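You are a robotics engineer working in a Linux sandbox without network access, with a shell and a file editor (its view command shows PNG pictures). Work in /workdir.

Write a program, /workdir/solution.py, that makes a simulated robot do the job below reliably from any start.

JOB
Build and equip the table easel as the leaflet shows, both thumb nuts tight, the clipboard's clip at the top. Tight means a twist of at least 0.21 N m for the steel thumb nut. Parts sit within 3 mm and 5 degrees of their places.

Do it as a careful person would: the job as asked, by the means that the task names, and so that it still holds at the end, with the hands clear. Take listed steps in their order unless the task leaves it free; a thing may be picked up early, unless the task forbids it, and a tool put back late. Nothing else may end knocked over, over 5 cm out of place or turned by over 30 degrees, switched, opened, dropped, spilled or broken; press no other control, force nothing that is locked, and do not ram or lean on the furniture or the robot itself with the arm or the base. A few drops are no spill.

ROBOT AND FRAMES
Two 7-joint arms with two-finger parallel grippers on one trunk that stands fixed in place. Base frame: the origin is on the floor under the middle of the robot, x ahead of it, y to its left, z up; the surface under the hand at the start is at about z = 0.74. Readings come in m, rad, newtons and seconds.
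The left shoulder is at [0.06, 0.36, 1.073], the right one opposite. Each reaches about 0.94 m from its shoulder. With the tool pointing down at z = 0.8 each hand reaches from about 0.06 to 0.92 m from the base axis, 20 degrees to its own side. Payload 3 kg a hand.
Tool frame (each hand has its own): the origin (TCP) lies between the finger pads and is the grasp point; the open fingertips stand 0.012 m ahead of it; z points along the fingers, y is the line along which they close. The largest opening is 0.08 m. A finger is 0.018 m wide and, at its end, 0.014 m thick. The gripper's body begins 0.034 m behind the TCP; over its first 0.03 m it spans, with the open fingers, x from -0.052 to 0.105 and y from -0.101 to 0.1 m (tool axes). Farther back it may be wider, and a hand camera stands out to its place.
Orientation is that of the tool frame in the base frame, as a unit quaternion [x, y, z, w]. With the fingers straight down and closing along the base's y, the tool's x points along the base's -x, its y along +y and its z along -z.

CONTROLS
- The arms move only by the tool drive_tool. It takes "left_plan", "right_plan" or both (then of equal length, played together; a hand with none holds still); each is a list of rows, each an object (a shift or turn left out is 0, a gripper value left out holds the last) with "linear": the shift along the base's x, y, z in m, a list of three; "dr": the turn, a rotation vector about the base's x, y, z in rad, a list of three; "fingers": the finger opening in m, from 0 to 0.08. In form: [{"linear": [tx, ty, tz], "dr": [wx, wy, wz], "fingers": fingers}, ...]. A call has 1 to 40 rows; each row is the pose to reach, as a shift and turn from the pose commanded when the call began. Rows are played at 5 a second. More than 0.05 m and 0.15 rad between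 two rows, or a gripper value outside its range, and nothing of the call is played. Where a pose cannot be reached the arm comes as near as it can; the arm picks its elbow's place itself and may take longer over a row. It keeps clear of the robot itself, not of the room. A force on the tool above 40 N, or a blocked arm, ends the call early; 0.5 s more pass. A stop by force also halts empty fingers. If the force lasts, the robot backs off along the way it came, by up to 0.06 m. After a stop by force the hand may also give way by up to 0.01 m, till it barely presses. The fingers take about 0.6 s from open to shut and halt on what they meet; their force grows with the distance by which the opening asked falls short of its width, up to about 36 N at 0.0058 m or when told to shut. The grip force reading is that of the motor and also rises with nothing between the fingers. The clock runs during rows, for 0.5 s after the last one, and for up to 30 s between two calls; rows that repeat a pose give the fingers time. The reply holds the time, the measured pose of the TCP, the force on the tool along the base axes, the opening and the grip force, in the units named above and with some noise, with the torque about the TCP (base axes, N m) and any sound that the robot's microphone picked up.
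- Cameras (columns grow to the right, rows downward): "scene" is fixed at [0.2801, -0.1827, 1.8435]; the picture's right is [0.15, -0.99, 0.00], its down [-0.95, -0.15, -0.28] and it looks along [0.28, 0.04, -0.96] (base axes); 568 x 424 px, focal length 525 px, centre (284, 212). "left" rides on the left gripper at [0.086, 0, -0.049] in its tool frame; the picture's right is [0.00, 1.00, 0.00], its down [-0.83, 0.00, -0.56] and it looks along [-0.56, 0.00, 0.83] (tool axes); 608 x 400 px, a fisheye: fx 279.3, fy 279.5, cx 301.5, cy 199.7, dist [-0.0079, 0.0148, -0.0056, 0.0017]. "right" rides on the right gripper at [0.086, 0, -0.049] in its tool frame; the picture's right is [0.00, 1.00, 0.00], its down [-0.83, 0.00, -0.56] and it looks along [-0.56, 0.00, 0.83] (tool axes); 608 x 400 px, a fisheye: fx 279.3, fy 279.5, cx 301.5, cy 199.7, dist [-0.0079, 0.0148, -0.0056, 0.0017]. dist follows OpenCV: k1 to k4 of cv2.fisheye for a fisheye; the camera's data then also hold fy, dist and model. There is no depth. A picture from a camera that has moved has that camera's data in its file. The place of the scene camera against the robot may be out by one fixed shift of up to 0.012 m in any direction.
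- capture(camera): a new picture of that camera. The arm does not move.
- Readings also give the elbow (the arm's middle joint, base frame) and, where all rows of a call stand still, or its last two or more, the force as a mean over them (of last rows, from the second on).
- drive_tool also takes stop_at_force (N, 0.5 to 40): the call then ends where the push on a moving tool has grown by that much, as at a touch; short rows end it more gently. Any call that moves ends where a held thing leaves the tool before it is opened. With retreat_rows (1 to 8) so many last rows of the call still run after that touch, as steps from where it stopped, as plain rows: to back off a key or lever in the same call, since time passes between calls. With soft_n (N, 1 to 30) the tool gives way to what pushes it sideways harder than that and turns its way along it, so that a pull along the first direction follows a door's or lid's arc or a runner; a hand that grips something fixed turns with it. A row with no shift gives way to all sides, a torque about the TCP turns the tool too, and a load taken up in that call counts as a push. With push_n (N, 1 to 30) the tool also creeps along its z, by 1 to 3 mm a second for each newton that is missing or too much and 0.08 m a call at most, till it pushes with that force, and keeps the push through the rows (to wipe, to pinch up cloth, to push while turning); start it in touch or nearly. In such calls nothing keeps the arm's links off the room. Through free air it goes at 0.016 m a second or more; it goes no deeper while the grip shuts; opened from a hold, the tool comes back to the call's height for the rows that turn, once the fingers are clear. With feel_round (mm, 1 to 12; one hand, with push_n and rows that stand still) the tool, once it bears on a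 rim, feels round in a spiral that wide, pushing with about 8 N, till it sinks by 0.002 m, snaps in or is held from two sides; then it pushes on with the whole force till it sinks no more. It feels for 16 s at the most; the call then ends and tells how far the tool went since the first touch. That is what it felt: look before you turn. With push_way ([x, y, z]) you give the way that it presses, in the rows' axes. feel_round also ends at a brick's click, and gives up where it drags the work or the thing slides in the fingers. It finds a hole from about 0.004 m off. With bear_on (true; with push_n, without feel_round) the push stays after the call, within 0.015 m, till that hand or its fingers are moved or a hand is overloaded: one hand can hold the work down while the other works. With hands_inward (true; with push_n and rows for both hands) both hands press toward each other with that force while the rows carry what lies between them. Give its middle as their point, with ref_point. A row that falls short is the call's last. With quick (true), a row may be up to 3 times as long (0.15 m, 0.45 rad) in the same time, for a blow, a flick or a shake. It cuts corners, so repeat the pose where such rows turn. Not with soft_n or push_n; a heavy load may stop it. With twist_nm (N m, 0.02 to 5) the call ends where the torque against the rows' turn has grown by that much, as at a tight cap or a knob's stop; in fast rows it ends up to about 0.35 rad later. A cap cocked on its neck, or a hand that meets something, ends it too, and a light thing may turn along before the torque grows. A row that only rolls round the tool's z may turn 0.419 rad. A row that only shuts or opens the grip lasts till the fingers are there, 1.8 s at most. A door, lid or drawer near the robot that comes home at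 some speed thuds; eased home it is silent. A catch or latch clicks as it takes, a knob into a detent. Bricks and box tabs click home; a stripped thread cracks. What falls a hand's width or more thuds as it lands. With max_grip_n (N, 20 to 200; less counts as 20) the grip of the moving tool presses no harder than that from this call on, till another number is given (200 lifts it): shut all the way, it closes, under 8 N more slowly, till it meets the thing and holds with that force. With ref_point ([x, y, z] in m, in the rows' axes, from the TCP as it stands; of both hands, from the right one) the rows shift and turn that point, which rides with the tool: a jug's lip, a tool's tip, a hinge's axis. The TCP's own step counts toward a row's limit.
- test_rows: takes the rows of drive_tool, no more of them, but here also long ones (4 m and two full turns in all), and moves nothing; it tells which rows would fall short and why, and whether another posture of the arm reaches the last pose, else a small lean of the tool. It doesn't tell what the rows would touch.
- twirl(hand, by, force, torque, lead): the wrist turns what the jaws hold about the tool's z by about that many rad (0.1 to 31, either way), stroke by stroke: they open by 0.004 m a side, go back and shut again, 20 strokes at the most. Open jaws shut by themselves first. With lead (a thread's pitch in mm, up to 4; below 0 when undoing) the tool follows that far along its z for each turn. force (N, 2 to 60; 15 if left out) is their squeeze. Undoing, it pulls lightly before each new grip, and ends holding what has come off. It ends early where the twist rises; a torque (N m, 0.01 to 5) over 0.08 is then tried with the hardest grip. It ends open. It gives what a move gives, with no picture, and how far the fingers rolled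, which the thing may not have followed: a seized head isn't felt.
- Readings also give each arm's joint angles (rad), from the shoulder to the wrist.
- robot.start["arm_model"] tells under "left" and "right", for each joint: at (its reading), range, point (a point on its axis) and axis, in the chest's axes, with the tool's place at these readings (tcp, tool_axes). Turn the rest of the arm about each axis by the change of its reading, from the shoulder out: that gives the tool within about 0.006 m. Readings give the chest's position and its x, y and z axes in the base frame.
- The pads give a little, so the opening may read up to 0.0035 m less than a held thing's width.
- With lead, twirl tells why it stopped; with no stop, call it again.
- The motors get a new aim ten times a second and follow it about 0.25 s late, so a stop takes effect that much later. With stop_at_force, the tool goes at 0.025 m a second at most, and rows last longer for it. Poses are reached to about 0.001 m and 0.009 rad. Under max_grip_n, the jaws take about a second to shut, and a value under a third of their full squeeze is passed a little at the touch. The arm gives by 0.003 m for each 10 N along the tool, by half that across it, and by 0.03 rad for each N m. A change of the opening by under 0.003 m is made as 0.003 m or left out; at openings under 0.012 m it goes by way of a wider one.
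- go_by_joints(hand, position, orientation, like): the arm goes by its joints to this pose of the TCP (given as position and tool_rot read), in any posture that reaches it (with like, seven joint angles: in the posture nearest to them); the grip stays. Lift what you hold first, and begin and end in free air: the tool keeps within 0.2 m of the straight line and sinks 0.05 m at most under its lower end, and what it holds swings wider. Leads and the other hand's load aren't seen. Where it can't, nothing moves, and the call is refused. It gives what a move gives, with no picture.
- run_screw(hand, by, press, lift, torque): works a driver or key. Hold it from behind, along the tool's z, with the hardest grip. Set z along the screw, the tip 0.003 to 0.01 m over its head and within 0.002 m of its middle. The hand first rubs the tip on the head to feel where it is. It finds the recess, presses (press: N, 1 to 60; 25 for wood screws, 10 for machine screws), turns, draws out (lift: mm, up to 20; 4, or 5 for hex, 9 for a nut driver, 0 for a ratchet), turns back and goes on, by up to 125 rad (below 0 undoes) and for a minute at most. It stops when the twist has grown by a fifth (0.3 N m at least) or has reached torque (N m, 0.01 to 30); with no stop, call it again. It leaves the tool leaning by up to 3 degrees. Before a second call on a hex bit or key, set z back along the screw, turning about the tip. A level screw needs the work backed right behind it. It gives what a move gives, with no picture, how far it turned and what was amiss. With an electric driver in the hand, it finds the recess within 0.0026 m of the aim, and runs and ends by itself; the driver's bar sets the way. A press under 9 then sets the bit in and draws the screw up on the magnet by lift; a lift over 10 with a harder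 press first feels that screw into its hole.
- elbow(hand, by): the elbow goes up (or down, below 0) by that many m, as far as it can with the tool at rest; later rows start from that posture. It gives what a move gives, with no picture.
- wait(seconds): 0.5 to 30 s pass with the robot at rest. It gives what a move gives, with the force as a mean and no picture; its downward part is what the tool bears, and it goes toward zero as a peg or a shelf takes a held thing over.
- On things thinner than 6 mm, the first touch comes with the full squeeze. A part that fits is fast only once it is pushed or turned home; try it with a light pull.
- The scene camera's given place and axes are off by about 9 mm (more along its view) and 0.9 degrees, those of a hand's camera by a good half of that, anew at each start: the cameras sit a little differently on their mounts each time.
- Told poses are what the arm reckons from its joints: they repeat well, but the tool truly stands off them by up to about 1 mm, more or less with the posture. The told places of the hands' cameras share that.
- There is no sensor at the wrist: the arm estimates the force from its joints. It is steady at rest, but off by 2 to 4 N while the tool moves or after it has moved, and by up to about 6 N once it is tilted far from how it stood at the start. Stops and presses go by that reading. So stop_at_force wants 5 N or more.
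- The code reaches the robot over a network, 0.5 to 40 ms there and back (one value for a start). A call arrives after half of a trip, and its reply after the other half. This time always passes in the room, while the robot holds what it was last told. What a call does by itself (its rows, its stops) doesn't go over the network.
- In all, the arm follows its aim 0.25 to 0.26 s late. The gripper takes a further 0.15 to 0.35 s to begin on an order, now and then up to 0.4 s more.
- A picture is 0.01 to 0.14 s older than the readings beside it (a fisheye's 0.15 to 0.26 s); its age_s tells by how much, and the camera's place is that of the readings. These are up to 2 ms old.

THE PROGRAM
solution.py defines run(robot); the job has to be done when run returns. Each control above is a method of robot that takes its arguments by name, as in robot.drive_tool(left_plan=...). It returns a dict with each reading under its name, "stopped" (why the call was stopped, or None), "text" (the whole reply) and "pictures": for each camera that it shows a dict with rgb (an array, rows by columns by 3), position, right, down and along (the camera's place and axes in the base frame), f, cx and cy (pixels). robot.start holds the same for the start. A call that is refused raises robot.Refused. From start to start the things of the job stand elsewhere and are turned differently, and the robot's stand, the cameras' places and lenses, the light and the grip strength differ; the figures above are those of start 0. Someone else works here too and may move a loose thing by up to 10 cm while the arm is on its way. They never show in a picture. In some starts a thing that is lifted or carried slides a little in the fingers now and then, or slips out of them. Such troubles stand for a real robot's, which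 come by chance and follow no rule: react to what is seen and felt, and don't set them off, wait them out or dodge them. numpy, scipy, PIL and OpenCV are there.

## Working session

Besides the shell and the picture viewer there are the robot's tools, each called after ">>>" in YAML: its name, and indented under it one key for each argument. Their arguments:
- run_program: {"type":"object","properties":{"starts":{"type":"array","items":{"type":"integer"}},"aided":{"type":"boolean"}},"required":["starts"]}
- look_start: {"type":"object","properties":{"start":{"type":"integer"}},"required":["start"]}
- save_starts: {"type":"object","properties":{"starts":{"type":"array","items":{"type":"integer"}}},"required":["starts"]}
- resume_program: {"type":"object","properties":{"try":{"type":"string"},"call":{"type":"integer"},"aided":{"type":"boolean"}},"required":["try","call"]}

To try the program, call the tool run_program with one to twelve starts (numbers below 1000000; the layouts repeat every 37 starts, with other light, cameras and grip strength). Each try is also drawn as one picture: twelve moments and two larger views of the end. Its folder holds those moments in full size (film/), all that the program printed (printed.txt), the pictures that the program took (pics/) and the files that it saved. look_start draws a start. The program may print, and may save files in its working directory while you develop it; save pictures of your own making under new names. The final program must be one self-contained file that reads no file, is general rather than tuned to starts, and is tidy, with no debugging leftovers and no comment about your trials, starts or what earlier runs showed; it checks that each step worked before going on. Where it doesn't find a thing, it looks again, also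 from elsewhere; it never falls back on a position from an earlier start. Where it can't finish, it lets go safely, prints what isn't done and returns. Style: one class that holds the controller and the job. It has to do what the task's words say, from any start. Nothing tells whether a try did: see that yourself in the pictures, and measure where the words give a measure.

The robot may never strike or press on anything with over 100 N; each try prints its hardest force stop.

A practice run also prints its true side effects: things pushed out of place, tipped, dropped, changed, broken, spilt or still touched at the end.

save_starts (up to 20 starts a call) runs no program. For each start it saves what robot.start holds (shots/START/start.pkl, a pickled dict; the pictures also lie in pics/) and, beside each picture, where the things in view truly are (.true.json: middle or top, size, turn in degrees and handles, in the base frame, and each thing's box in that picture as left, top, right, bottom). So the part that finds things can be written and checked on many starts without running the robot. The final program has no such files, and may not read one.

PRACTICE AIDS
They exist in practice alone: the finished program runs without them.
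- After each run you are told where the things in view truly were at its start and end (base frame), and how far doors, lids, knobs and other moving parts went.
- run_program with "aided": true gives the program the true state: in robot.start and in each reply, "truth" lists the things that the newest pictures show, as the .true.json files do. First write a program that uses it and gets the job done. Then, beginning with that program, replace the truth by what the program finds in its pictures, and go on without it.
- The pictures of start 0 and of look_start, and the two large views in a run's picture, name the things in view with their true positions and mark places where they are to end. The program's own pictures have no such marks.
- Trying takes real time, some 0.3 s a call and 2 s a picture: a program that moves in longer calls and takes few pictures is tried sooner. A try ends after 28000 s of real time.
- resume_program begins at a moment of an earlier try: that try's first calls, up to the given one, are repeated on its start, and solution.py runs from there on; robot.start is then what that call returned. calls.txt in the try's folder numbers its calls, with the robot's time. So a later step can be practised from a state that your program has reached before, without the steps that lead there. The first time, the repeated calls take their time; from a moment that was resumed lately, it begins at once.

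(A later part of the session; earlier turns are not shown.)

>>> run_program:
  starts: [188,157,158,159,160,161,162,163,164,165,166,167]

```text
start 188: the program ran to its end; ended at 1531 s after 754 calls; force stops 0; side effects: none; picture: runs/043_start188/film.png
truly, at the start (base frame, m): black clamp bar middle [0.695, 0.3, 0.765], turned -90.0 degrees; lipped easel ledge middle [0.88, 0.3, 0.773], turned -90.0 degrees; easel cheek middle [0.69, -0.335, 0.802], turned 180.0 degrees; easel slat middle [0.755, 0.3, 0.764], turned -90.0 degrees; red stop peg middle [0.72, -0.26, 0.763], turned 26.0 degrees; nylon washer middle [0.783, 0.277, 0.751], turned 139.0 degrees; blue water cup middle [0.581, 0.399, 0.772], turned 157.0 degrees; easel cheek middle [0.62, -0.335, 0.802], turned 180.0 degrees; easel slat middle [0.816, 0.3, 0.764], turned -90.0 degrees; red stop peg middle [0.579, -0.279, 0.763], turned 70.0 degrees; nylon washer middle [0.583, 0.162, 0.751], turned 99.0 degrees; yellow water cup middle [0.615, 0.302, 0.772], turned -90.0 degrees; green low-tack tape middle [0.641, 0.217, 0.758], turned -84.0 degrees; sketch clipboard middle [0.82, -0.335, 0.771], turned -90.0 degrees; steel thumb nut middle [0.605, 0.015, 0.757], turned -90.0 degrees; steel thumb nut middle [0.572, -0.035, 0.757], turned -80.0 degrees
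truly, at the end (base frame, m): black clamp bar middle [0.879, 0.021, 0.787], turned -90.0 degrees; lipped easel ledge middle [0.686, 0.022, 0.809], turned -90.0 degrees; easel cheek middle [0.787, 0.091, 0.802], turned -90.0 degrees; easel slat middle [0.749, 0.021, 0.823], turned -90.0 degrees; red stop peg middle [0.807, -0.087, 0.855], turned 27.0 degrees; nylon washer middle [0.88, -0.015, 0.795], turned 124.0 degrees; blue water cup middle [0.697, -0.143, 0.776], turned 157.0 degrees; easel cheek middle [0.786, -0.049, 0.801], turned -91.0 degrees; easel slat middle [0.811, 0.021, 0.845], turned -90.0 degrees; red stop peg middle [0.808, 0.127, 0.855], turned 25.0 degrees; yellow water cup middle [0.774, -0.143, 0.776], turned -90.0 degrees; green low-tack tape middle [0.856, -0.143, 0.774], turned -9.0 degrees; sketch clipboard middle [0.742, 0.021, 0.838], turned -90.0 degrees; steel thumb nut middle [0.879, -0.014, 0.806], turned 179.0 degrees; steel thumb nut middle [0.88, 0.056, 0.806], turned -116.0 degrees; yellow painting smock middle [0.989, 0.582, 0.772], its own corners (two of the hem, then the upper outer ends) [[0.984, 0.661, 0.741], [0.994, 0.589, 0.741], [0.891, 0.533, 0.741], [1.066, 0.637, 0.741]], the middle of its top edge [0.967, 0.499, 0.745], 20% lying open
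trouble: the plate doesn't follow the hand
trouble: the ledge isn't where it was
The easel is built and equipped.

start 157: the program ran to its end; ended at 1479 s after 628 calls; force stops 0; side effects: none; picture: runs/043_start157/film.png
truly, at the start (base frame, m): black clamp bar middle [0.595, 0.2, 0.765], turned -90.0 degrees; lipped easel ledge middle [0.78, 0.2, 0.773], turned -90.0 degrees; easel cheek middle [0.59, -0.435, 0.802], turned -180.0 degrees; easel slat middle [0.655, 0.2, 0.764], turned -90.0 degrees; red stop peg middle [0.5, -0.22, 0.768], turned -90.0 degrees; nylon washer middle [0.515, 0.029, 0.751], turned 0.0 degrees; blue water cup middle [0.525, 0.319, 0.772], turned 5.0 degrees; easel cheek middle [0.52, -0.435, 0.802], turned -180.0 degrees; easel slat middle [0.716, 0.2, 0.764], turned -90.0 degrees; red stop peg middle [0.704, -0.315, 0.763], turned -163.0 degrees; nylon washer middle [0.494, -0.041, 0.751], turned -36.0 degrees; yellow water cup middle [0.515, 0.202, 0.772], turned -90.0 degrees; green low-tack tape middle [0.509, 0.096, 0.758], turned 43.0 degrees; sketch clipboard middle [0.72, -0.435, 0.771], turned -90.0 degrees; steel thumb nut middle [0.505, -0.085, 0.757], turned -90.0 degrees; steel thumb nut middle [0.449, -0.155, 0.753], turned -51.0 degrees
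truly, at the end (base frame, m): black clamp bar middle [0.777, -0.077, 0.787], turned -90.0 degrees; lipped easel ledge middle [0.585, -0.077, 0.81], turned -90.0 degrees; easel cheek middle [0.685, -0.007, 0.802], turned -90.0 degrees; easel slat middle [0.71, -0.077, 0.845], turned -90.0 degrees; red stop peg middle [0.706, -0.184, 0.854], turned -104.0 degrees; nylon washer middle [0.778, -0.111, 0.795], turned 110.0 degrees; blue water cup middle [0.598, -0.241, 0.776], turned -151.0 degrees; easel cheek middle [0.685, -0.147, 0.801], turned -90.0 degrees; easel slat middle [0.648, -0.077, 0.823], turned -90.0 degrees; red stop peg middle [0.706, 0.03, 0.855], turned -162.0 degrees; nylon washer middle [0.777, -0.042, 0.795], turned 70.0 degrees; yellow water cup middle [0.674, -0.24, 0.776], turned -60.0 degrees; green low-tack tape middle [0.756, -0.24, 0.774], turned 40.0 degrees; sketch clipboard middle [0.642, -0.077, 0.839], turned -90.0 degrees; steel thumb nut middle [0.778, -0.041, 0.806], turned 101.0 degrees; steel thumb nut middle [0.778, -0.111, 0.806], turned 88.0 degrees
trouble: the washer wasn't caught
trouble: the nut slipped out of the fingers
trouble: the blue cup slipped out of the fingers
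The easel is built and equipped.

start 158: the program ran to its end; ended at 1573 s after 651 calls; force stops 1, the hardest at 40 N; side effects: none; picture: runs/043_start158/film.png
truly, at the start (base frame, m): black clamp bar middle [0.545, 0.15, 0.765], turned -90.0 degrees; lipped easel ledge middle [0.73, 0.15, 0.773], turned -90.0 degrees; easel cheek middle [0.54, -0.485, 0.802], turned 180.0 degrees; easel slat middle [0.605, 0.15, 0.764], turned -90.0 degrees; red stop peg middle [0.657, -0.362, 0.763], turned -170.0 degrees; nylon washer middle [0.637, 0.023, 0.751], turned -18.0 degrees; blue water cup middle [0.465, 0.24, 0.772], turned -90.0 degrees; easel cheek middle [0.47, -0.485, 0.802], turned 180.0 degrees; easel slat middle [0.666, 0.15, 0.764], turned -90.0 degrees; red stop peg middle [0.421, -0.286, 0.763], turned 149.0 degrees; nylon washer middle [0.545, 0.024, 0.751], turned -50.0 degrees; yellow water cup middle [0.475, 0.139, 0.772], turned 21.0 degrees; green low-tack tape middle [0.446, 0.021, 0.758], turned 45.0 degrees; sketch clipboard middle [0.67, -0.485, 0.771], turned -90.0 degrees; steel thumb nut middle [0.454, -0.076, 0.757], turned 178.0 degrees; steel thumb nut middle [0.423, -0.228, 0.757], turned 149.0 degrees
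truly, at the end (base frame, m): black clamp bar middle [0.73, -0.128, 0.787], turned -90.0 degrees; lipped easel ledge middle [0.536, -0.127, 0.809], turned -90.0 degrees; easel cheek middle [0.636, -0.057, 0.802], turned -90.0 degrees; easel slat middle [0.661, -0.128, 0.845], turned -90.0 degrees; red stop peg middle [0.658, -0.021, 0.855], turned -108.0 degrees; nylon washer middle [0.73, -0.162, 0.795], turned 9.0 degrees; blue water cup middle [0.548, -0.292, 0.776], turned 166.0 degrees; easel cheek middle [0.636, -0.198, 0.801], turned -90.0 degrees; easel slat middle [0.599, -0.128, 0.823], turned -90.0 degrees; red stop peg middle [0.657, -0.235, 0.854], turned 148.0 degrees; nylon washer middle [0.729, -0.092, 0.795], turned -80.0 degrees; yellow water cup middle [0.625, -0.292, 0.776], turned -69.0 degrees; green low-tack tape middle [0.706, -0.291, 0.774], turned -59.0 degrees; sketch clipboard middle [0.592, -0.127, 0.838], turned -90.0 degrees; steel thumb nut middle [0.729, -0.093, 0.806], turned 167.0 degrees; steel thumb nut middle [0.729, -0.163, 0.806], turned 114.0 degrees
trouble: the washer isn't where it was
The easel is built and equipped.

start 159: the program ran to its end; ended at 1538 s after 698 calls; force stops 0; side effects: none; picture: runs/043_start159/film.png
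truly, at the start (base frame, m): black clamp bar middle [0.645, 0.3, 0.765], turned -90.0 degrees; lipped easel ledge middle [0.83, 0.3, 0.773], turned -90.0 degrees; easel cheek middle [0.64, -0.335, 0.802], turned 180.0 degrees; easel slat middle [0.705, 0.3, 0.764], turned -90.0 degrees; red stop peg middle [0.613, -0.276, 0.763], turned -104.0 degrees; nylon washer middle [0.731, 0.319, 0.751], turned -10.0 degrees; blue water cup middle [0.502, 0.404, 0.769], turned 47.0 degrees; easel cheek middle [0.57, -0.335, 0.802], turned 180.0 degrees; easel slat middle [0.766, 0.3, 0.764], turned -90.0 degrees; red stop peg middle [0.568, -0.159, 0.768], turned -36.0 degrees; nylon washer middle [0.617, 0.185, 0.751], turned -3.0 degrees; yellow water cup middle [0.565, 0.302, 0.772], turned -90.0 degrees; green low-tack tape middle [0.565, 0.21, 0.758], turned -90.0 degrees; sketch clipboard middle [0.77, -0.335, 0.771], turned -90.0 degrees; steel thumb nut middle [0.533, 0.0, 0.757], turned -146.0 degrees; steel thumb nut middle [0.555, -0.047, 0.757], turned -90.0 degrees
truly, at the end (base frame, m): black clamp bar middle [0.828, 0.024, 0.787], turned -89.0 degrees; lipped easel ledge middle [0.635, 0.024, 0.809], turned -90.0 degrees; easel cheek middle [0.735, 0.094, 0.802], turned -90.0 degrees; easel slat middle [0.698, 0.023, 0.823], turned -90.0 degrees; red stop peg middle [0.757, -0.083, 0.855], turned -103.0 degrees; nylon washer middle [0.829, -0.011, 0.795], turned -26.0 degrees; blue water cup middle [0.648, -0.14, 0.776], turned -134.0 degrees; easel cheek middle [0.735, -0.046, 0.801], turned -90.0 degrees; easel slat middle [0.76, 0.024, 0.845], turned -90.0 degrees; red stop peg middle [0.756, 0.131, 0.855], turned -124.0 degrees; nylon washer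 middle [0.829, 0.059, 0.795], turned -50.0 degrees; yellow water cup middle [0.725, -0.141, 0.776], turned -60.0 degrees; green low-tack tape middle [0.806, -0.141, 0.774], turned -105.0 degrees; sketch clipboard middle [0.692, 0.023, 0.838], turned -90.0 degrees; steel thumb nut middle [0.829, -0.011, 0.806], turned -10.0 degrees; steel thumb nut middle [0.828, 0.059, 0.806], turned -103.0 degrees
The easel is built and equipped.

start 160: the program ran to its end; ended at 1355 s after 568 calls; force stops 0; side effects: none; picture: runs/043_start160/film.png
truly, at the start (base frame, m): black clamp bar middle [0.595, 0.2, 0.765], turned -90.0 degrees; lipped easel ledge middle [0.78, 0.2, 0.773], turned -90.0 degrees; easel cheek middle [0.59, -0.435, 0.802], turned 180.0 degrees; easel slat middle [0.655, 0.2, 0.764], turned -90.0 degrees; red stop peg middle [0.547, -0.345, 0.763], turned 115.0 degrees; nylon washer middle [0.691, 0.285, 0.751], turned -12.0 degrees; blue water cup middle [0.484, 0.331, 0.772], turned -141.0 degrees; easel cheek middle [0.52, -0.435, 0.802], turned 180.0 degrees; easel slat middle [0.716, 0.2, 0.764], turned -90.0 degrees; red stop peg middle [0.535, -0.239, 0.763], turned 99.0 degrees; nylon washer middle [0.5, 0.012, 0.751], turned 39.0 degrees; yellow water cup middle [0.513, 0.187, 0.772], turned -102.0 degrees; green low-tack tape middle [0.515, 0.11, 0.758], turned -90.0 degrees; sketch clipboard middle [0.72, -0.435, 0.771], turned -90.0 degrees; steel thumb nut middle [0.503, -0.098, 0.757], turned -70.0 degrees; steel thumb nut middle [0.518, -0.185, 0.757], turned -141.0 degrees
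truly, at the end (base frame, m): black clamp bar middle [0.777, -0.078, 0.787], turned -90.0 degrees; lipped easel ledge middle [0.585, -0.077, 0.809], turned -90.0 degrees; easel cheek middle [0.686, -0.007, 0.802], turned -90.0 degrees; easel slat middle [0.71, -0.077, 0.845], turned -90.0 degrees; red stop peg middle [0.707, 0.03, 0.855], turned 99.0 degrees; nylon washer middle [0.779, -0.112, 0.795], turned -17.0 degrees; blue water cup middle [0.598, -0.241, 0.776], turned -141.0 degrees; easel cheek middle [0.685, -0.147, 0.801], turned -90.0 degrees; easel slat middle [0.648, -0.077, 0.823], turned -90.0 degrees; red stop peg middle [0.706, -0.184, 0.855], turned 156.0 degrees; nylon washer middle [0.779, -0.042, 0.795], turned 174.0 degrees; yellow water cup middle [0.674, -0.241, 0.776], turned -102.0 degrees; green low-tack tape middle [0.755, -0.242, 0.774], turned -90.0 degrees; sketch clipboard middle [0.641, -0.078, 0.838], turned -90.0 degrees; steel thumb nut middle [0.778, -0.042, 0.806], turned 4.0 degrees; steel thumb nut middle [0.778, -0.112, 0.806], turned -138.0 degrees
The easel is built and equipped.

start 161: the program ran to its end; ended at 1514 s after 644 calls; force stops 0; side effects: none; picture: runs/043_start161/film.png
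truly, at the start (base frame, m): black clamp bar middle [0.595, 0.2, 0.765], turned -90.0 degrees; lipped easel ledge middle [0.78, 0.2, 0.773], turned -90.0 degrees; easel cheek middle [0.59, -0.435, 0.802], turned -180.0 degrees; easel slat middle [0.655, 0.2, 0.764], turned -90.0 degrees; red stop peg middle [0.524, -0.274, 0.763], turned -16.0 degrees; nylon washer middle [0.505, 0.03, 0.751], turned -90.0 degrees; blue water cup middle [0.481, 0.349, 0.769], turned -59.0 degrees; easel cheek middle [0.52, -0.435, 0.802], turned -180.0 degrees; easel slat middle [0.716, 0.2, 0.764], turned -90.0 degrees; red stop peg middle [0.48, -0.359, 0.763], turned 80.0 degrees; nylon washer middle [0.587, 0.09, 0.751], turned -69.0 degrees; yellow water cup middle [0.491, 0.204, 0.772], turned 167.0 degrees; green low-tack tape middle [0.515, 0.11, 0.758], turned -90.0 degrees; sketch clipboard middle [0.72, -0.435, 0.771], turned -90.0 degrees; steel thumb nut middle [0.487, -0.07, 0.757], turned -152.0 degrees; steel thumb nut middle [0.455, -0.206, 0.75], turned -47.0 degrees
truly, at the end (base frame, m): black clamp bar middle [0.777, -0.076, 0.787], turned -90.0 degrees; lipped easel ledge middle [0.584, -0.077, 0.809], turned -90.0 degrees; easel cheek middle [0.684, -0.007, 0.802], turned -90.0 degrees; easel slat middle [0.709, -0.077, 0.845], turned -90.0 degrees; red stop peg middle [0.705, 0.03, 0.855], turned -16.0 degrees; blue water cup middle [0.597, -0.242, 0.776], turned -107.0 degrees; easel cheek middle [0.684, -0.147, 0.801], turned -90.0 degrees; easel slat middle [0.647, -0.077, 0.823], turned -90.0 degrees; red stop peg middle [0.705, -0.184, 0.854], turned 81.0 degrees; nylon washer middle [0.777, -0.112, 0.795], turned -54.0 degrees; yellow water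 cup middle [0.673, -0.242, 0.776], turned -118.0 degrees; green low-tack tape middle [0.755, -0.241, 0.774], turned -90.0 degrees; sketch clipboard middle [0.64, -0.076, 0.838], turned -90.0 degrees; steel thumb nut middle [0.777, -0.042, 0.806], turned 28.0 degrees; steel thumb nut middle [0.777, -0.112, 0.806], turned -28.0 degrees; yellow painting smock middle [0.889, 0.482, 0.772], its own corners (two of the hem, then the upper outer ends) [[0.884, 0.561, 0.741], [0.894, 0.489, 0.741], [0.791, 0.433, 0.741], [0.966, 0.537, 0.741]], the middle of its top edge [0.867, 0.399, 0.745], 20% lying open
trouble: the slat slipped out of the fingers
The easel is built and equipped.

start 162: the program ran to its end; ended at 1825 s after 885 calls; force stops 0; side effects: none; picture: runs/043_start162/film.png
truly, at the start (base frame, m): black clamp bar middle [0.745, 0.15, 0.765], turned -90.0 degrees; lipped easel ledge middle [0.93, 0.15, 0.773], turned -90.0 degrees; easel cheek middle [0.74, -0.485, 0.802], turned -180.0 degrees; easel slat middle [0.805, 0.15, 0.764], turned -90.0 degrees; red stop peg middle [0.673, -0.282, 0.763], turned -62.0 degrees; nylon washer middle [0.72, 0.232, 0.751], turned -27.0 degrees; blue water cup middle [0.624, 0.251, 0.772], turned 171.0 degrees; easel cheek middle [0.67, -0.485, 0.802], turned -180.0 degrees; easel slat middle [0.866, 0.15, 0.764], turned -90.0 degrees; red stop peg middle [0.644, -0.391, 0.763], turned -4.0 degrees; nylon washer middle [0.655, -0.075, 0.751], turned -90.0 degrees; yellow water cup middle [0.665, 0.152, 0.772], turned -90.0 degrees; green low-tack tape middle [0.674, 0.07, 0.758], turned 131.0 degrees; sketch clipboard middle [0.87, -0.485, 0.771], turned -90.0 degrees; steel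 thumb nut middle [0.655, -0.135, 0.757], turned -90.0 degrees; steel thumb nut middle [0.622, -0.215, 0.757], turned -133.0 degrees
truly, at the end (base frame, m): black clamp bar middle [0.929, -0.128, 0.787], turned -90.0 degrees; lipped easel ledge middle [0.736, -0.127, 0.809], turned -90.0 degrees; easel cheek middle [0.836, -0.057, 0.802], turned -90.0 degrees; easel slat middle [0.799, -0.128, 0.823], turned -90.0 degrees; red stop peg middle [0.858, -0.235, 0.855], turned -65.0 degrees; nylon washer middle [0.929, -0.162, 0.795], turned 3.0 degrees; blue water cup middle [0.749, -0.292, 0.776], turned 171.0 degrees; easel cheek middle [0.836, -0.197, 0.801], turned -90.0 degrees; easel slat middle [0.861, -0.128, 0.845], turned -90.0 degrees; red stop peg middle [0.857, -0.021, 0.855], turned -104.0 degrees; yellow water cup middle [0.825, -0.291, 0.776], turned -74.0 degrees; green low-tack tape middle [0.907, -0.291, 0.774], turned 117.0 degrees; sketch clipboard middle [0.793, -0.127, 0.838], turned -90.0 degrees; steel thumb nut middle [0.93, -0.092, 0.806], turned -137.0 degrees; steel thumb nut middle [0.93, -0.162, 0.806], turned 116.0 degrees
trouble: the washer isn't where it was
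trouble: the slat isn't where it was
trouble: the ledge isn't where it was
trouble: the ledge isn't where it was
The easel is built and equipped.

start 163: the program ran to its end; ended at 1420 s after 619 calls; force stops 0; side effects: none; picture: runs/043_start163/film.png
truly, at the start (base frame, m): black clamp bar middle [0.645, 0.1, 0.765], turned -90.0 degrees; lipped easel ledge middle [0.83, 0.1, 0.773], turned -90.0 degrees; easel cheek middle [0.64, -0.535, 0.802], turned -180.0 degrees; easel slat middle [0.705, 0.1, 0.764], turned -90.0 degrees; red stop peg middle [0.551, -0.402, 0.763], turned 19.0 degrees; nylon washer middle [0.551, -0.084, 0.751], turned 75.0 degrees; blue water cup middle [0.538, 0.204, 0.772], turned -114.0 degrees; easel cheek middle [0.57, -0.535, 0.802], turned -180.0 degrees; easel slat middle [0.766, 0.1, 0.764], turned -90.0 degrees; red stop peg middle [0.617, -0.403, 0.763], turned 128.0 degrees; nylon washer middle [0.618, 0.109, 0.751], turned -6.0 degrees; yellow water cup middle [0.536, 0.11, 0.772], turned -99.0 degrees; green low-tack tape middle [0.557, 0.035, 0.758], turned 5.0 degrees; sketch clipboard middle [0.77, -0.535, 0.771], turned -90.0 degrees; steel thumb nut middle [0.552, -0.201, 0.757], turned -178.0 degrees; steel thumb nut middle [0.5, -0.271, 0.753], turned -100.0 degrees
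truly, at the end (base frame, m): black clamp bar middle [0.827, -0.178, 0.787], turned -90.0 degrees; lipped easel ledge middle [0.634, -0.177, 0.809], turned -90.0 degrees; easel cheek middle [0.735, -0.107, 0.802], turned -90.0 degrees; easel slat middle [0.698, -0.177, 0.823], turned -90.0 degrees; red stop peg middle [0.756, -0.284, 0.855], turned 35.0 degrees; nylon washer middle [0.828, -0.213, 0.795], turned 65.0 degrees; blue water cup middle [0.647, -0.342, 0.776], turned 171.0 degrees; easel cheek middle [0.734, -0.247, 0.801], turned -90.0 degrees; easel slat middle [0.76, -0.177, 0.845], turned -90.0 degrees; red stop peg middle [0.756, -0.07, 0.855], turned 128.0 degrees; yellow water cup middle [0.723, -0.341, 0.776], turned -98.0 degrees; green low-tack tape middle [0.806, -0.34, 0.774], turned -13.0 degrees; sketch clipboard middle [0.691, -0.177, 0.838], turned -90.0 degrees; steel thumb nut middle [0.828, -0.142, 0.806], turned -77.0 degrees; steel thumb nut middle [0.828, -0.212, 0.806], turned -171.0 degrees; easel parts board middle [0.685, -0.215, 0.752], turned -90.0 degrees
The easel is built and equipped.

start 164: the program ran to its end; ended at 755 s after 209 calls; force stops 0; side effects: none; picture: runs/043_start164/film.png
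truly, at the start (base frame, m): black clamp bar middle [0.645, 0.2, 0.765], turned -90.0 degrees; lipped easel ledge middle [0.83, 0.2, 0.773], turned -90.0 degrees; easel cheek middle [0.64, -0.435, 0.802], turned -180.0 degrees; easel slat middle [0.705, 0.2, 0.764], turned -90.0 degrees; red stop peg middle [0.628, -0.299, 0.763], turned 135.0 degrees; nylon washer middle [0.555, 0.03, 0.751], turned -90.0 degrees; blue water cup middle [0.566, 0.349, 0.769], turned -52.0 degrees; easel cheek middle [0.57, -0.435, 0.802], turned -180.0 degrees; easel slat middle [0.766, 0.2, 0.764], turned -90.0 degrees; red stop peg middle [0.584, -0.247, 0.756], turned -91.0 degrees; nylon washer middle [0.555, -0.025, 0.751], turned -90.0 degrees; yellow water cup middle [0.565, 0.202, 0.772], turned -90.0 degrees; green low-tack tape middle [0.572, 0.1, 0.758], turned -43.0 degrees; sketch clipboard middle [0.77, -0.435, 0.771], turned -90.0 degrees; steel thumb nut middle [0.539, -0.085, 0.757], turned 159.0 degrees; steel thumb nut middle [0.504, -0.132, 0.751], turned -18.0 degrees
truly, at the end (base frame, m): black clamp bar middle [0.645, 0.2, 0.765], turned -90.0 degrees; lipped easel ledge middle [0.83, 0.2, 0.773], turned -90.0 degrees; easel cheek middle [0.735, -0.007, 0.802], turned -90.0 degrees; easel slat middle [0.705, 0.2, 0.764], turned -90.0 degrees; red stop peg middle [0.597, -0.302, 0.763], turned 135.0 degrees; nylon washer middle [0.555, 0.03, 0.751], turned -90.0 degrees; blue water cup middle [0.566, 0.349, 0.769], turned -52.0 degrees; easel cheek middle [0.735, -0.147, 0.802], turned -90.0 degrees; easel slat middle [0.766, 0.2, 0.764], turned -90.0 degrees; red stop peg middle [0.596, -0.238, 0.756], turned -138.0 degrees; nylon washer middle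 [0.652, -0.067, 0.767], turned -60.0 degrees; yellow water cup middle [0.565, 0.202, 0.772], turned -90.0 degrees; green low-tack tape middle [0.572, 0.1, 0.758], turned -43.0 degrees; sketch clipboard middle [0.77, -0.435, 0.771], turned -90.0 degrees; steel thumb nut middle [0.545, -0.163, 0.757], turned 159.0 degrees; steel thumb nut middle [0.504, -0.132, 0.751], turned -18.0 degrees
trouble: the peg slipped out of the fingers
trouble: the peg isn't where it was
trouble: the peg isn't where it was
trouble: the peg isn't where it was
trouble: the peg can't be moved out of the plate's way
trouble: the peg can't be moved out of the plate's way
trouble: the peg can't be moved out of the plate's way
trouble: the peg can't be moved out of the plate's way
trouble: the peg can't be moved out of the plate's way
trouble: the peg can't be moved out of the plate's way
trouble: the peg can't be moved out of the plate's way
trouble: the peg can't be moved out of the plate's way
trouble: the peg can't be moved out of the plate's way
trouble: the peg can't be moved out of the plate's way
giving up: a step failed too often
not done: clamp bar, left washer, right washer, left nut, right nut, middle slat, top slat, ledge, left peg, right peg, clipboard, tape, yellow cup, blue cup

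start 165: the program ran to its end; ended at 1469 s after 603 calls; force stops 0; side effects: none; picture: runs/043_start165/film.png
truly, at the start (base frame, m): black clamp bar middle [0.595, 0.25, 0.765], turned -90.0 degrees; lipped easel ledge middle [0.78, 0.25, 0.773], turned -90.0 degrees; easel cheek middle [0.59, -0.385, 0.802], turned -180.0 degrees; easel slat middle [0.655, 0.25, 0.764], turned -90.0 degrees; red stop peg middle [0.474, -0.35, 0.763], turned 13.0 degrees; nylon washer middle [0.522, 0.098, 0.751], turned -177.0 degrees; blue water cup middle [0.594, 0.382, 0.772], turned 162.0 degrees; easel cheek middle [0.52, -0.385, 0.802], turned -180.0 degrees; easel slat middle [0.716, 0.25, 0.764], turned -90.0 degrees; red stop peg middle [0.505, -0.253, 0.763], turned 58.0 degrees; nylon washer middle [0.519, -0.079, 0.751], turned -87.0 degrees; yellow water cup middle [0.489, 0.273, 0.772], turned 80.0 degrees; green low-tack tape middle [0.489, 0.173, 0.758], turned -145.0 degrees; sketch clipboard middle [0.72, -0.385, 0.771], turned -90.0 degrees; steel thumb nut middle [0.501, -0.023, 0.757], turned 125.0 degrees; steel thumb nut middle [0.457, -0.143, 0.752], turned -143.0 degrees
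truly, at the end (base frame, m): black clamp bar middle [0.779, -0.026, 0.787], turned -90.0 degrees; lipped easel ledge middle [0.586, -0.027, 0.809], turned -90.0 degrees; easel cheek middle [0.686, 0.043, 0.802], turned -90.0 degrees; easel slat middle [0.711, -0.027, 0.845], turned -90.0 degrees; red stop peg middle [0.707, -0.135, 0.855], turned 14.0 degrees; nylon washer middle [0.779, 0.008, 0.795], turned 32.0 degrees; blue water cup middle [0.598, -0.19, 0.776], turned -153.0 degrees; easel cheek middle [0.686, -0.097, 0.801], turned -90.0 degrees; easel slat middle [0.649, -0.028, 0.823], turned -90.0 degrees; red stop peg middle [0.707, 0.08, 0.855], turned 35.0 degrees; nylon washer middle [0.779, -0.062, 0.795], turned -87.0 degrees; yellow water cup middle [0.675, -0.191, 0.776], turned 140.0 degrees; green low-tack tape middle [0.757, -0.191, 0.774], turned 173.0 degrees; sketch clipboard middle [0.642, -0.027, 0.838], turned -90.0 degrees; steel thumb nut middle [0.779, 0.008, 0.806], turned -31.0 degrees; steel thumb nut middle [0.779, -0.062, 0.806], turned -19.0 degrees
The easel is built and equipped.

start 166: the program ran to its end; ended at 1528 s after 692 calls; force stops 0; side effects: none; picture: runs/043_start166/film.png
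truly, at the start (base frame, m): black clamp bar middle [0.695, 0.15, 0.765], turned -90.0 degrees; lipped easel ledge middle [0.88, 0.15, 0.773], turned -90.0 degrees; easel cheek middle [0.69, -0.485, 0.802], turned -180.0 degrees; easel slat middle [0.755, 0.15, 0.764], turned -90.0 degrees; red stop peg middle [0.618, -0.302, 0.768], turned 31.0 degrees; nylon washer middle [0.671, 0.052, 0.751], turned -53.0 degrees; blue water cup middle [0.615, 0.24, 0.772], turned -90.0 degrees; easel cheek middle [0.62, -0.485, 0.802], turned -180.0 degrees; easel slat middle [0.816, 0.15, 0.764], turned -90.0 degrees; red stop peg middle [0.729, -0.403, 0.763], turned 167.0 degrees; nylon washer middle [0.605, -0.075, 0.751], turned -90.0 degrees; yellow water cup middle [0.615, 0.152, 0.772], turned -90.0 degrees; green low-tack tape middle [0.615, 0.06, 0.758], turned -90.0 degrees; sketch clipboard middle [0.82, -0.485, 0.771], turned -90.0 degrees; steel thumb nut middle [0.605, -0.135, 0.757], turned -90.0 degrees; steel thumb nut middle [0.617, -0.229, 0.757], turned -5.0 degrees
truly, at the end (base frame, m): black clamp bar middle [0.878, -0.128, 0.787], turned -91.0 degrees; lipped easel ledge middle [0.685, -0.126, 0.809], turned -90.0 degrees; easel cheek middle [0.785, -0.057, 0.802], turned -90.0 degrees; easel slat middle [0.748, -0.127, 0.823], turned -90.0 degrees; red stop peg middle [0.806, -0.233, 0.854], turned -74.0 degrees; blue water cup middle [0.697, -0.291, 0.776], turned -60.0 degrees; easel cheek middle [0.785, -0.196, 0.801], turned -90.0 degrees; easel slat middle [0.81, -0.126, 0.845], turned -90.0 degrees; red stop peg middle [0.807, -0.019, 0.855], turned 166.0 degrees; nylon washer middle [0.878, -0.162, 0.795], turned 104.0 degrees; yellow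 water cup middle [0.773, -0.292, 0.776], turned -90.0 degrees; green low-tack tape middle [0.855, -0.291, 0.774], turned 165.0 degrees; sketch clipboard middle [0.741, -0.127, 0.838], turned -90.0 degrees; steel thumb nut middle [0.878, -0.162, 0.806], turned -155.0 degrees; steel thumb nut middle [0.878, -0.092, 0.806], turned -41.0 degrees; yellow painting smock middle [0.989, 0.432, 0.772], its own corners (two of the hem, then the upper outer ends) [[0.984, 0.511, 0.741], [0.994, 0.439, 0.741], [0.891, 0.383, 0.741], [1.066, 0.487, 0.741]], the middle of its top edge [0.967, 0.349, 0.745], 20% lying open
The easel is built and equipped.

start 167: the program ran to its end; ended at 1730 s after 705 calls; force stops 0; side effects: none; picture: runs/043_start167/film.png
truly, at the start (base frame, m): black clamp bar middle [0.695, 0.15, 0.765], turned -90.0 degrees; lipped easel ledge middle [0.88, 0.15, 0.773], turned -90.0 degrees; easel cheek middle [0.69, -0.485, 0.802], turned -180.0 degrees; easel slat middle [0.755, 0.15, 0.764], turned -90.0 degrees; red stop peg middle [0.724, -0.378, 0.763], turned 82.0 degrees; nylon washer middle [0.602, -0.139, 0.751], turned 140.0 degrees; blue water cup middle [0.673, 0.297, 0.769], turned 9.0 degrees; easel cheek middle [0.62, -0.485, 0.802], turned -180.0 degrees; easel slat middle [0.816, 0.15, 0.764], turned -90.0 degrees; red stop peg middle [0.821, -0.348, 0.763], turned 68.0 degrees; nylon washer middle [0.731, 0.061, 0.751], turned 94.0 degrees; yellow water cup middle [0.597, 0.141, 0.772], turned 58.0 degrees; green low-tack tape middle [0.633, 0.052, 0.758], turned 132.0 degrees; sketch clipboard middle [0.82, -0.485, 0.771], turned -90.0 degrees; steel thumb nut middle [0.615, -0.079, 0.757],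 turned 83.0 degrees; steel thumb nut middle [0.618, -0.205, 0.757], turned -59.0 degrees
truly, at the end (base frame, m): black clamp bar middle [0.892, -0.146, 0.787], turned -80.0 degrees; lipped easel ledge middle [0.702, -0.176, 0.81], turned -81.0 degrees; easel cheek middle [0.789, -0.091, 0.802], turned -81.0 degrees; easel slat middle [0.764, -0.166, 0.823], turned -81.0 degrees; red stop peg middle [0.735, -0.392, 0.756], turned 37.0 degrees; blue water cup middle [0.673, 0.299, 0.769], turned 10.0 degrees; easel cheek middle [0.812, -0.229, 0.801], turned -81.0 degrees; easel slat middle [0.825, -0.156, 0.845], turned -81.0 degrees; red stop peg middle [0.824, -0.371, 0.756], turned -160.0 degrees; nylon washer middle [0.898, -0.18, 0.795], turned -166.0 degrees; yellow water cup middle [0.597, 0.141, 0.772], turned 58.0 degrees; green low-tack tape middle [0.633, 0.052, 0.758], turned 132.0 degrees; sketch clipboard middle [0.82, -0.485, 0.771], turned -90.0 degrees; steel thumb nut middle [0.898, -0.18, 0.806], turned 127.0 degrees; steel thumb nut middle [0.886, -0.111, 0.806], turned -126.0 degrees; yellow painting smock middle [0.989, 0.432, 0.772], its own corners (two of the hem, then the upper outer ends) [[0.984, 0.511, 0.741], [0.994, 0.439, 0.741], [0.891, 0.383, 0.741], [1.066, 0.487, 0.741]], the middle of its top edge [0.967, 0.349, 0.745], 20% lying open
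trouble: the ledge has turned in the fingers
trouble: the easel isn't seen where it was
trouble: the peg isn't where it was
trouble: the peg can't be moved out of the plate's way
trouble: the peg can't be moved out of the plate's way
trouble: the peg can't be moved out of the plate's way
trouble: the peg can't be moved out of the plate's way
trouble: the peg can't be moved out of the plate's way
trouble: the peg can't be moved out of the plate's way
trouble: the peg can't be moved out of the plate's way
trouble: the peg can't be moved out of the plate's way
trouble: the peg can't be moved out of the plate's way
trouble: the peg can't be moved out of the plate's way
trouble: the peg can't be moved out of the plate's way
trouble: the peg can't be moved out of the plate's way
trouble: the peg can't be moved out of the plate's way
giving up: a step failed too often
not done: left peg, right peg, clipboard, tape, yellow cup, blue cup
```

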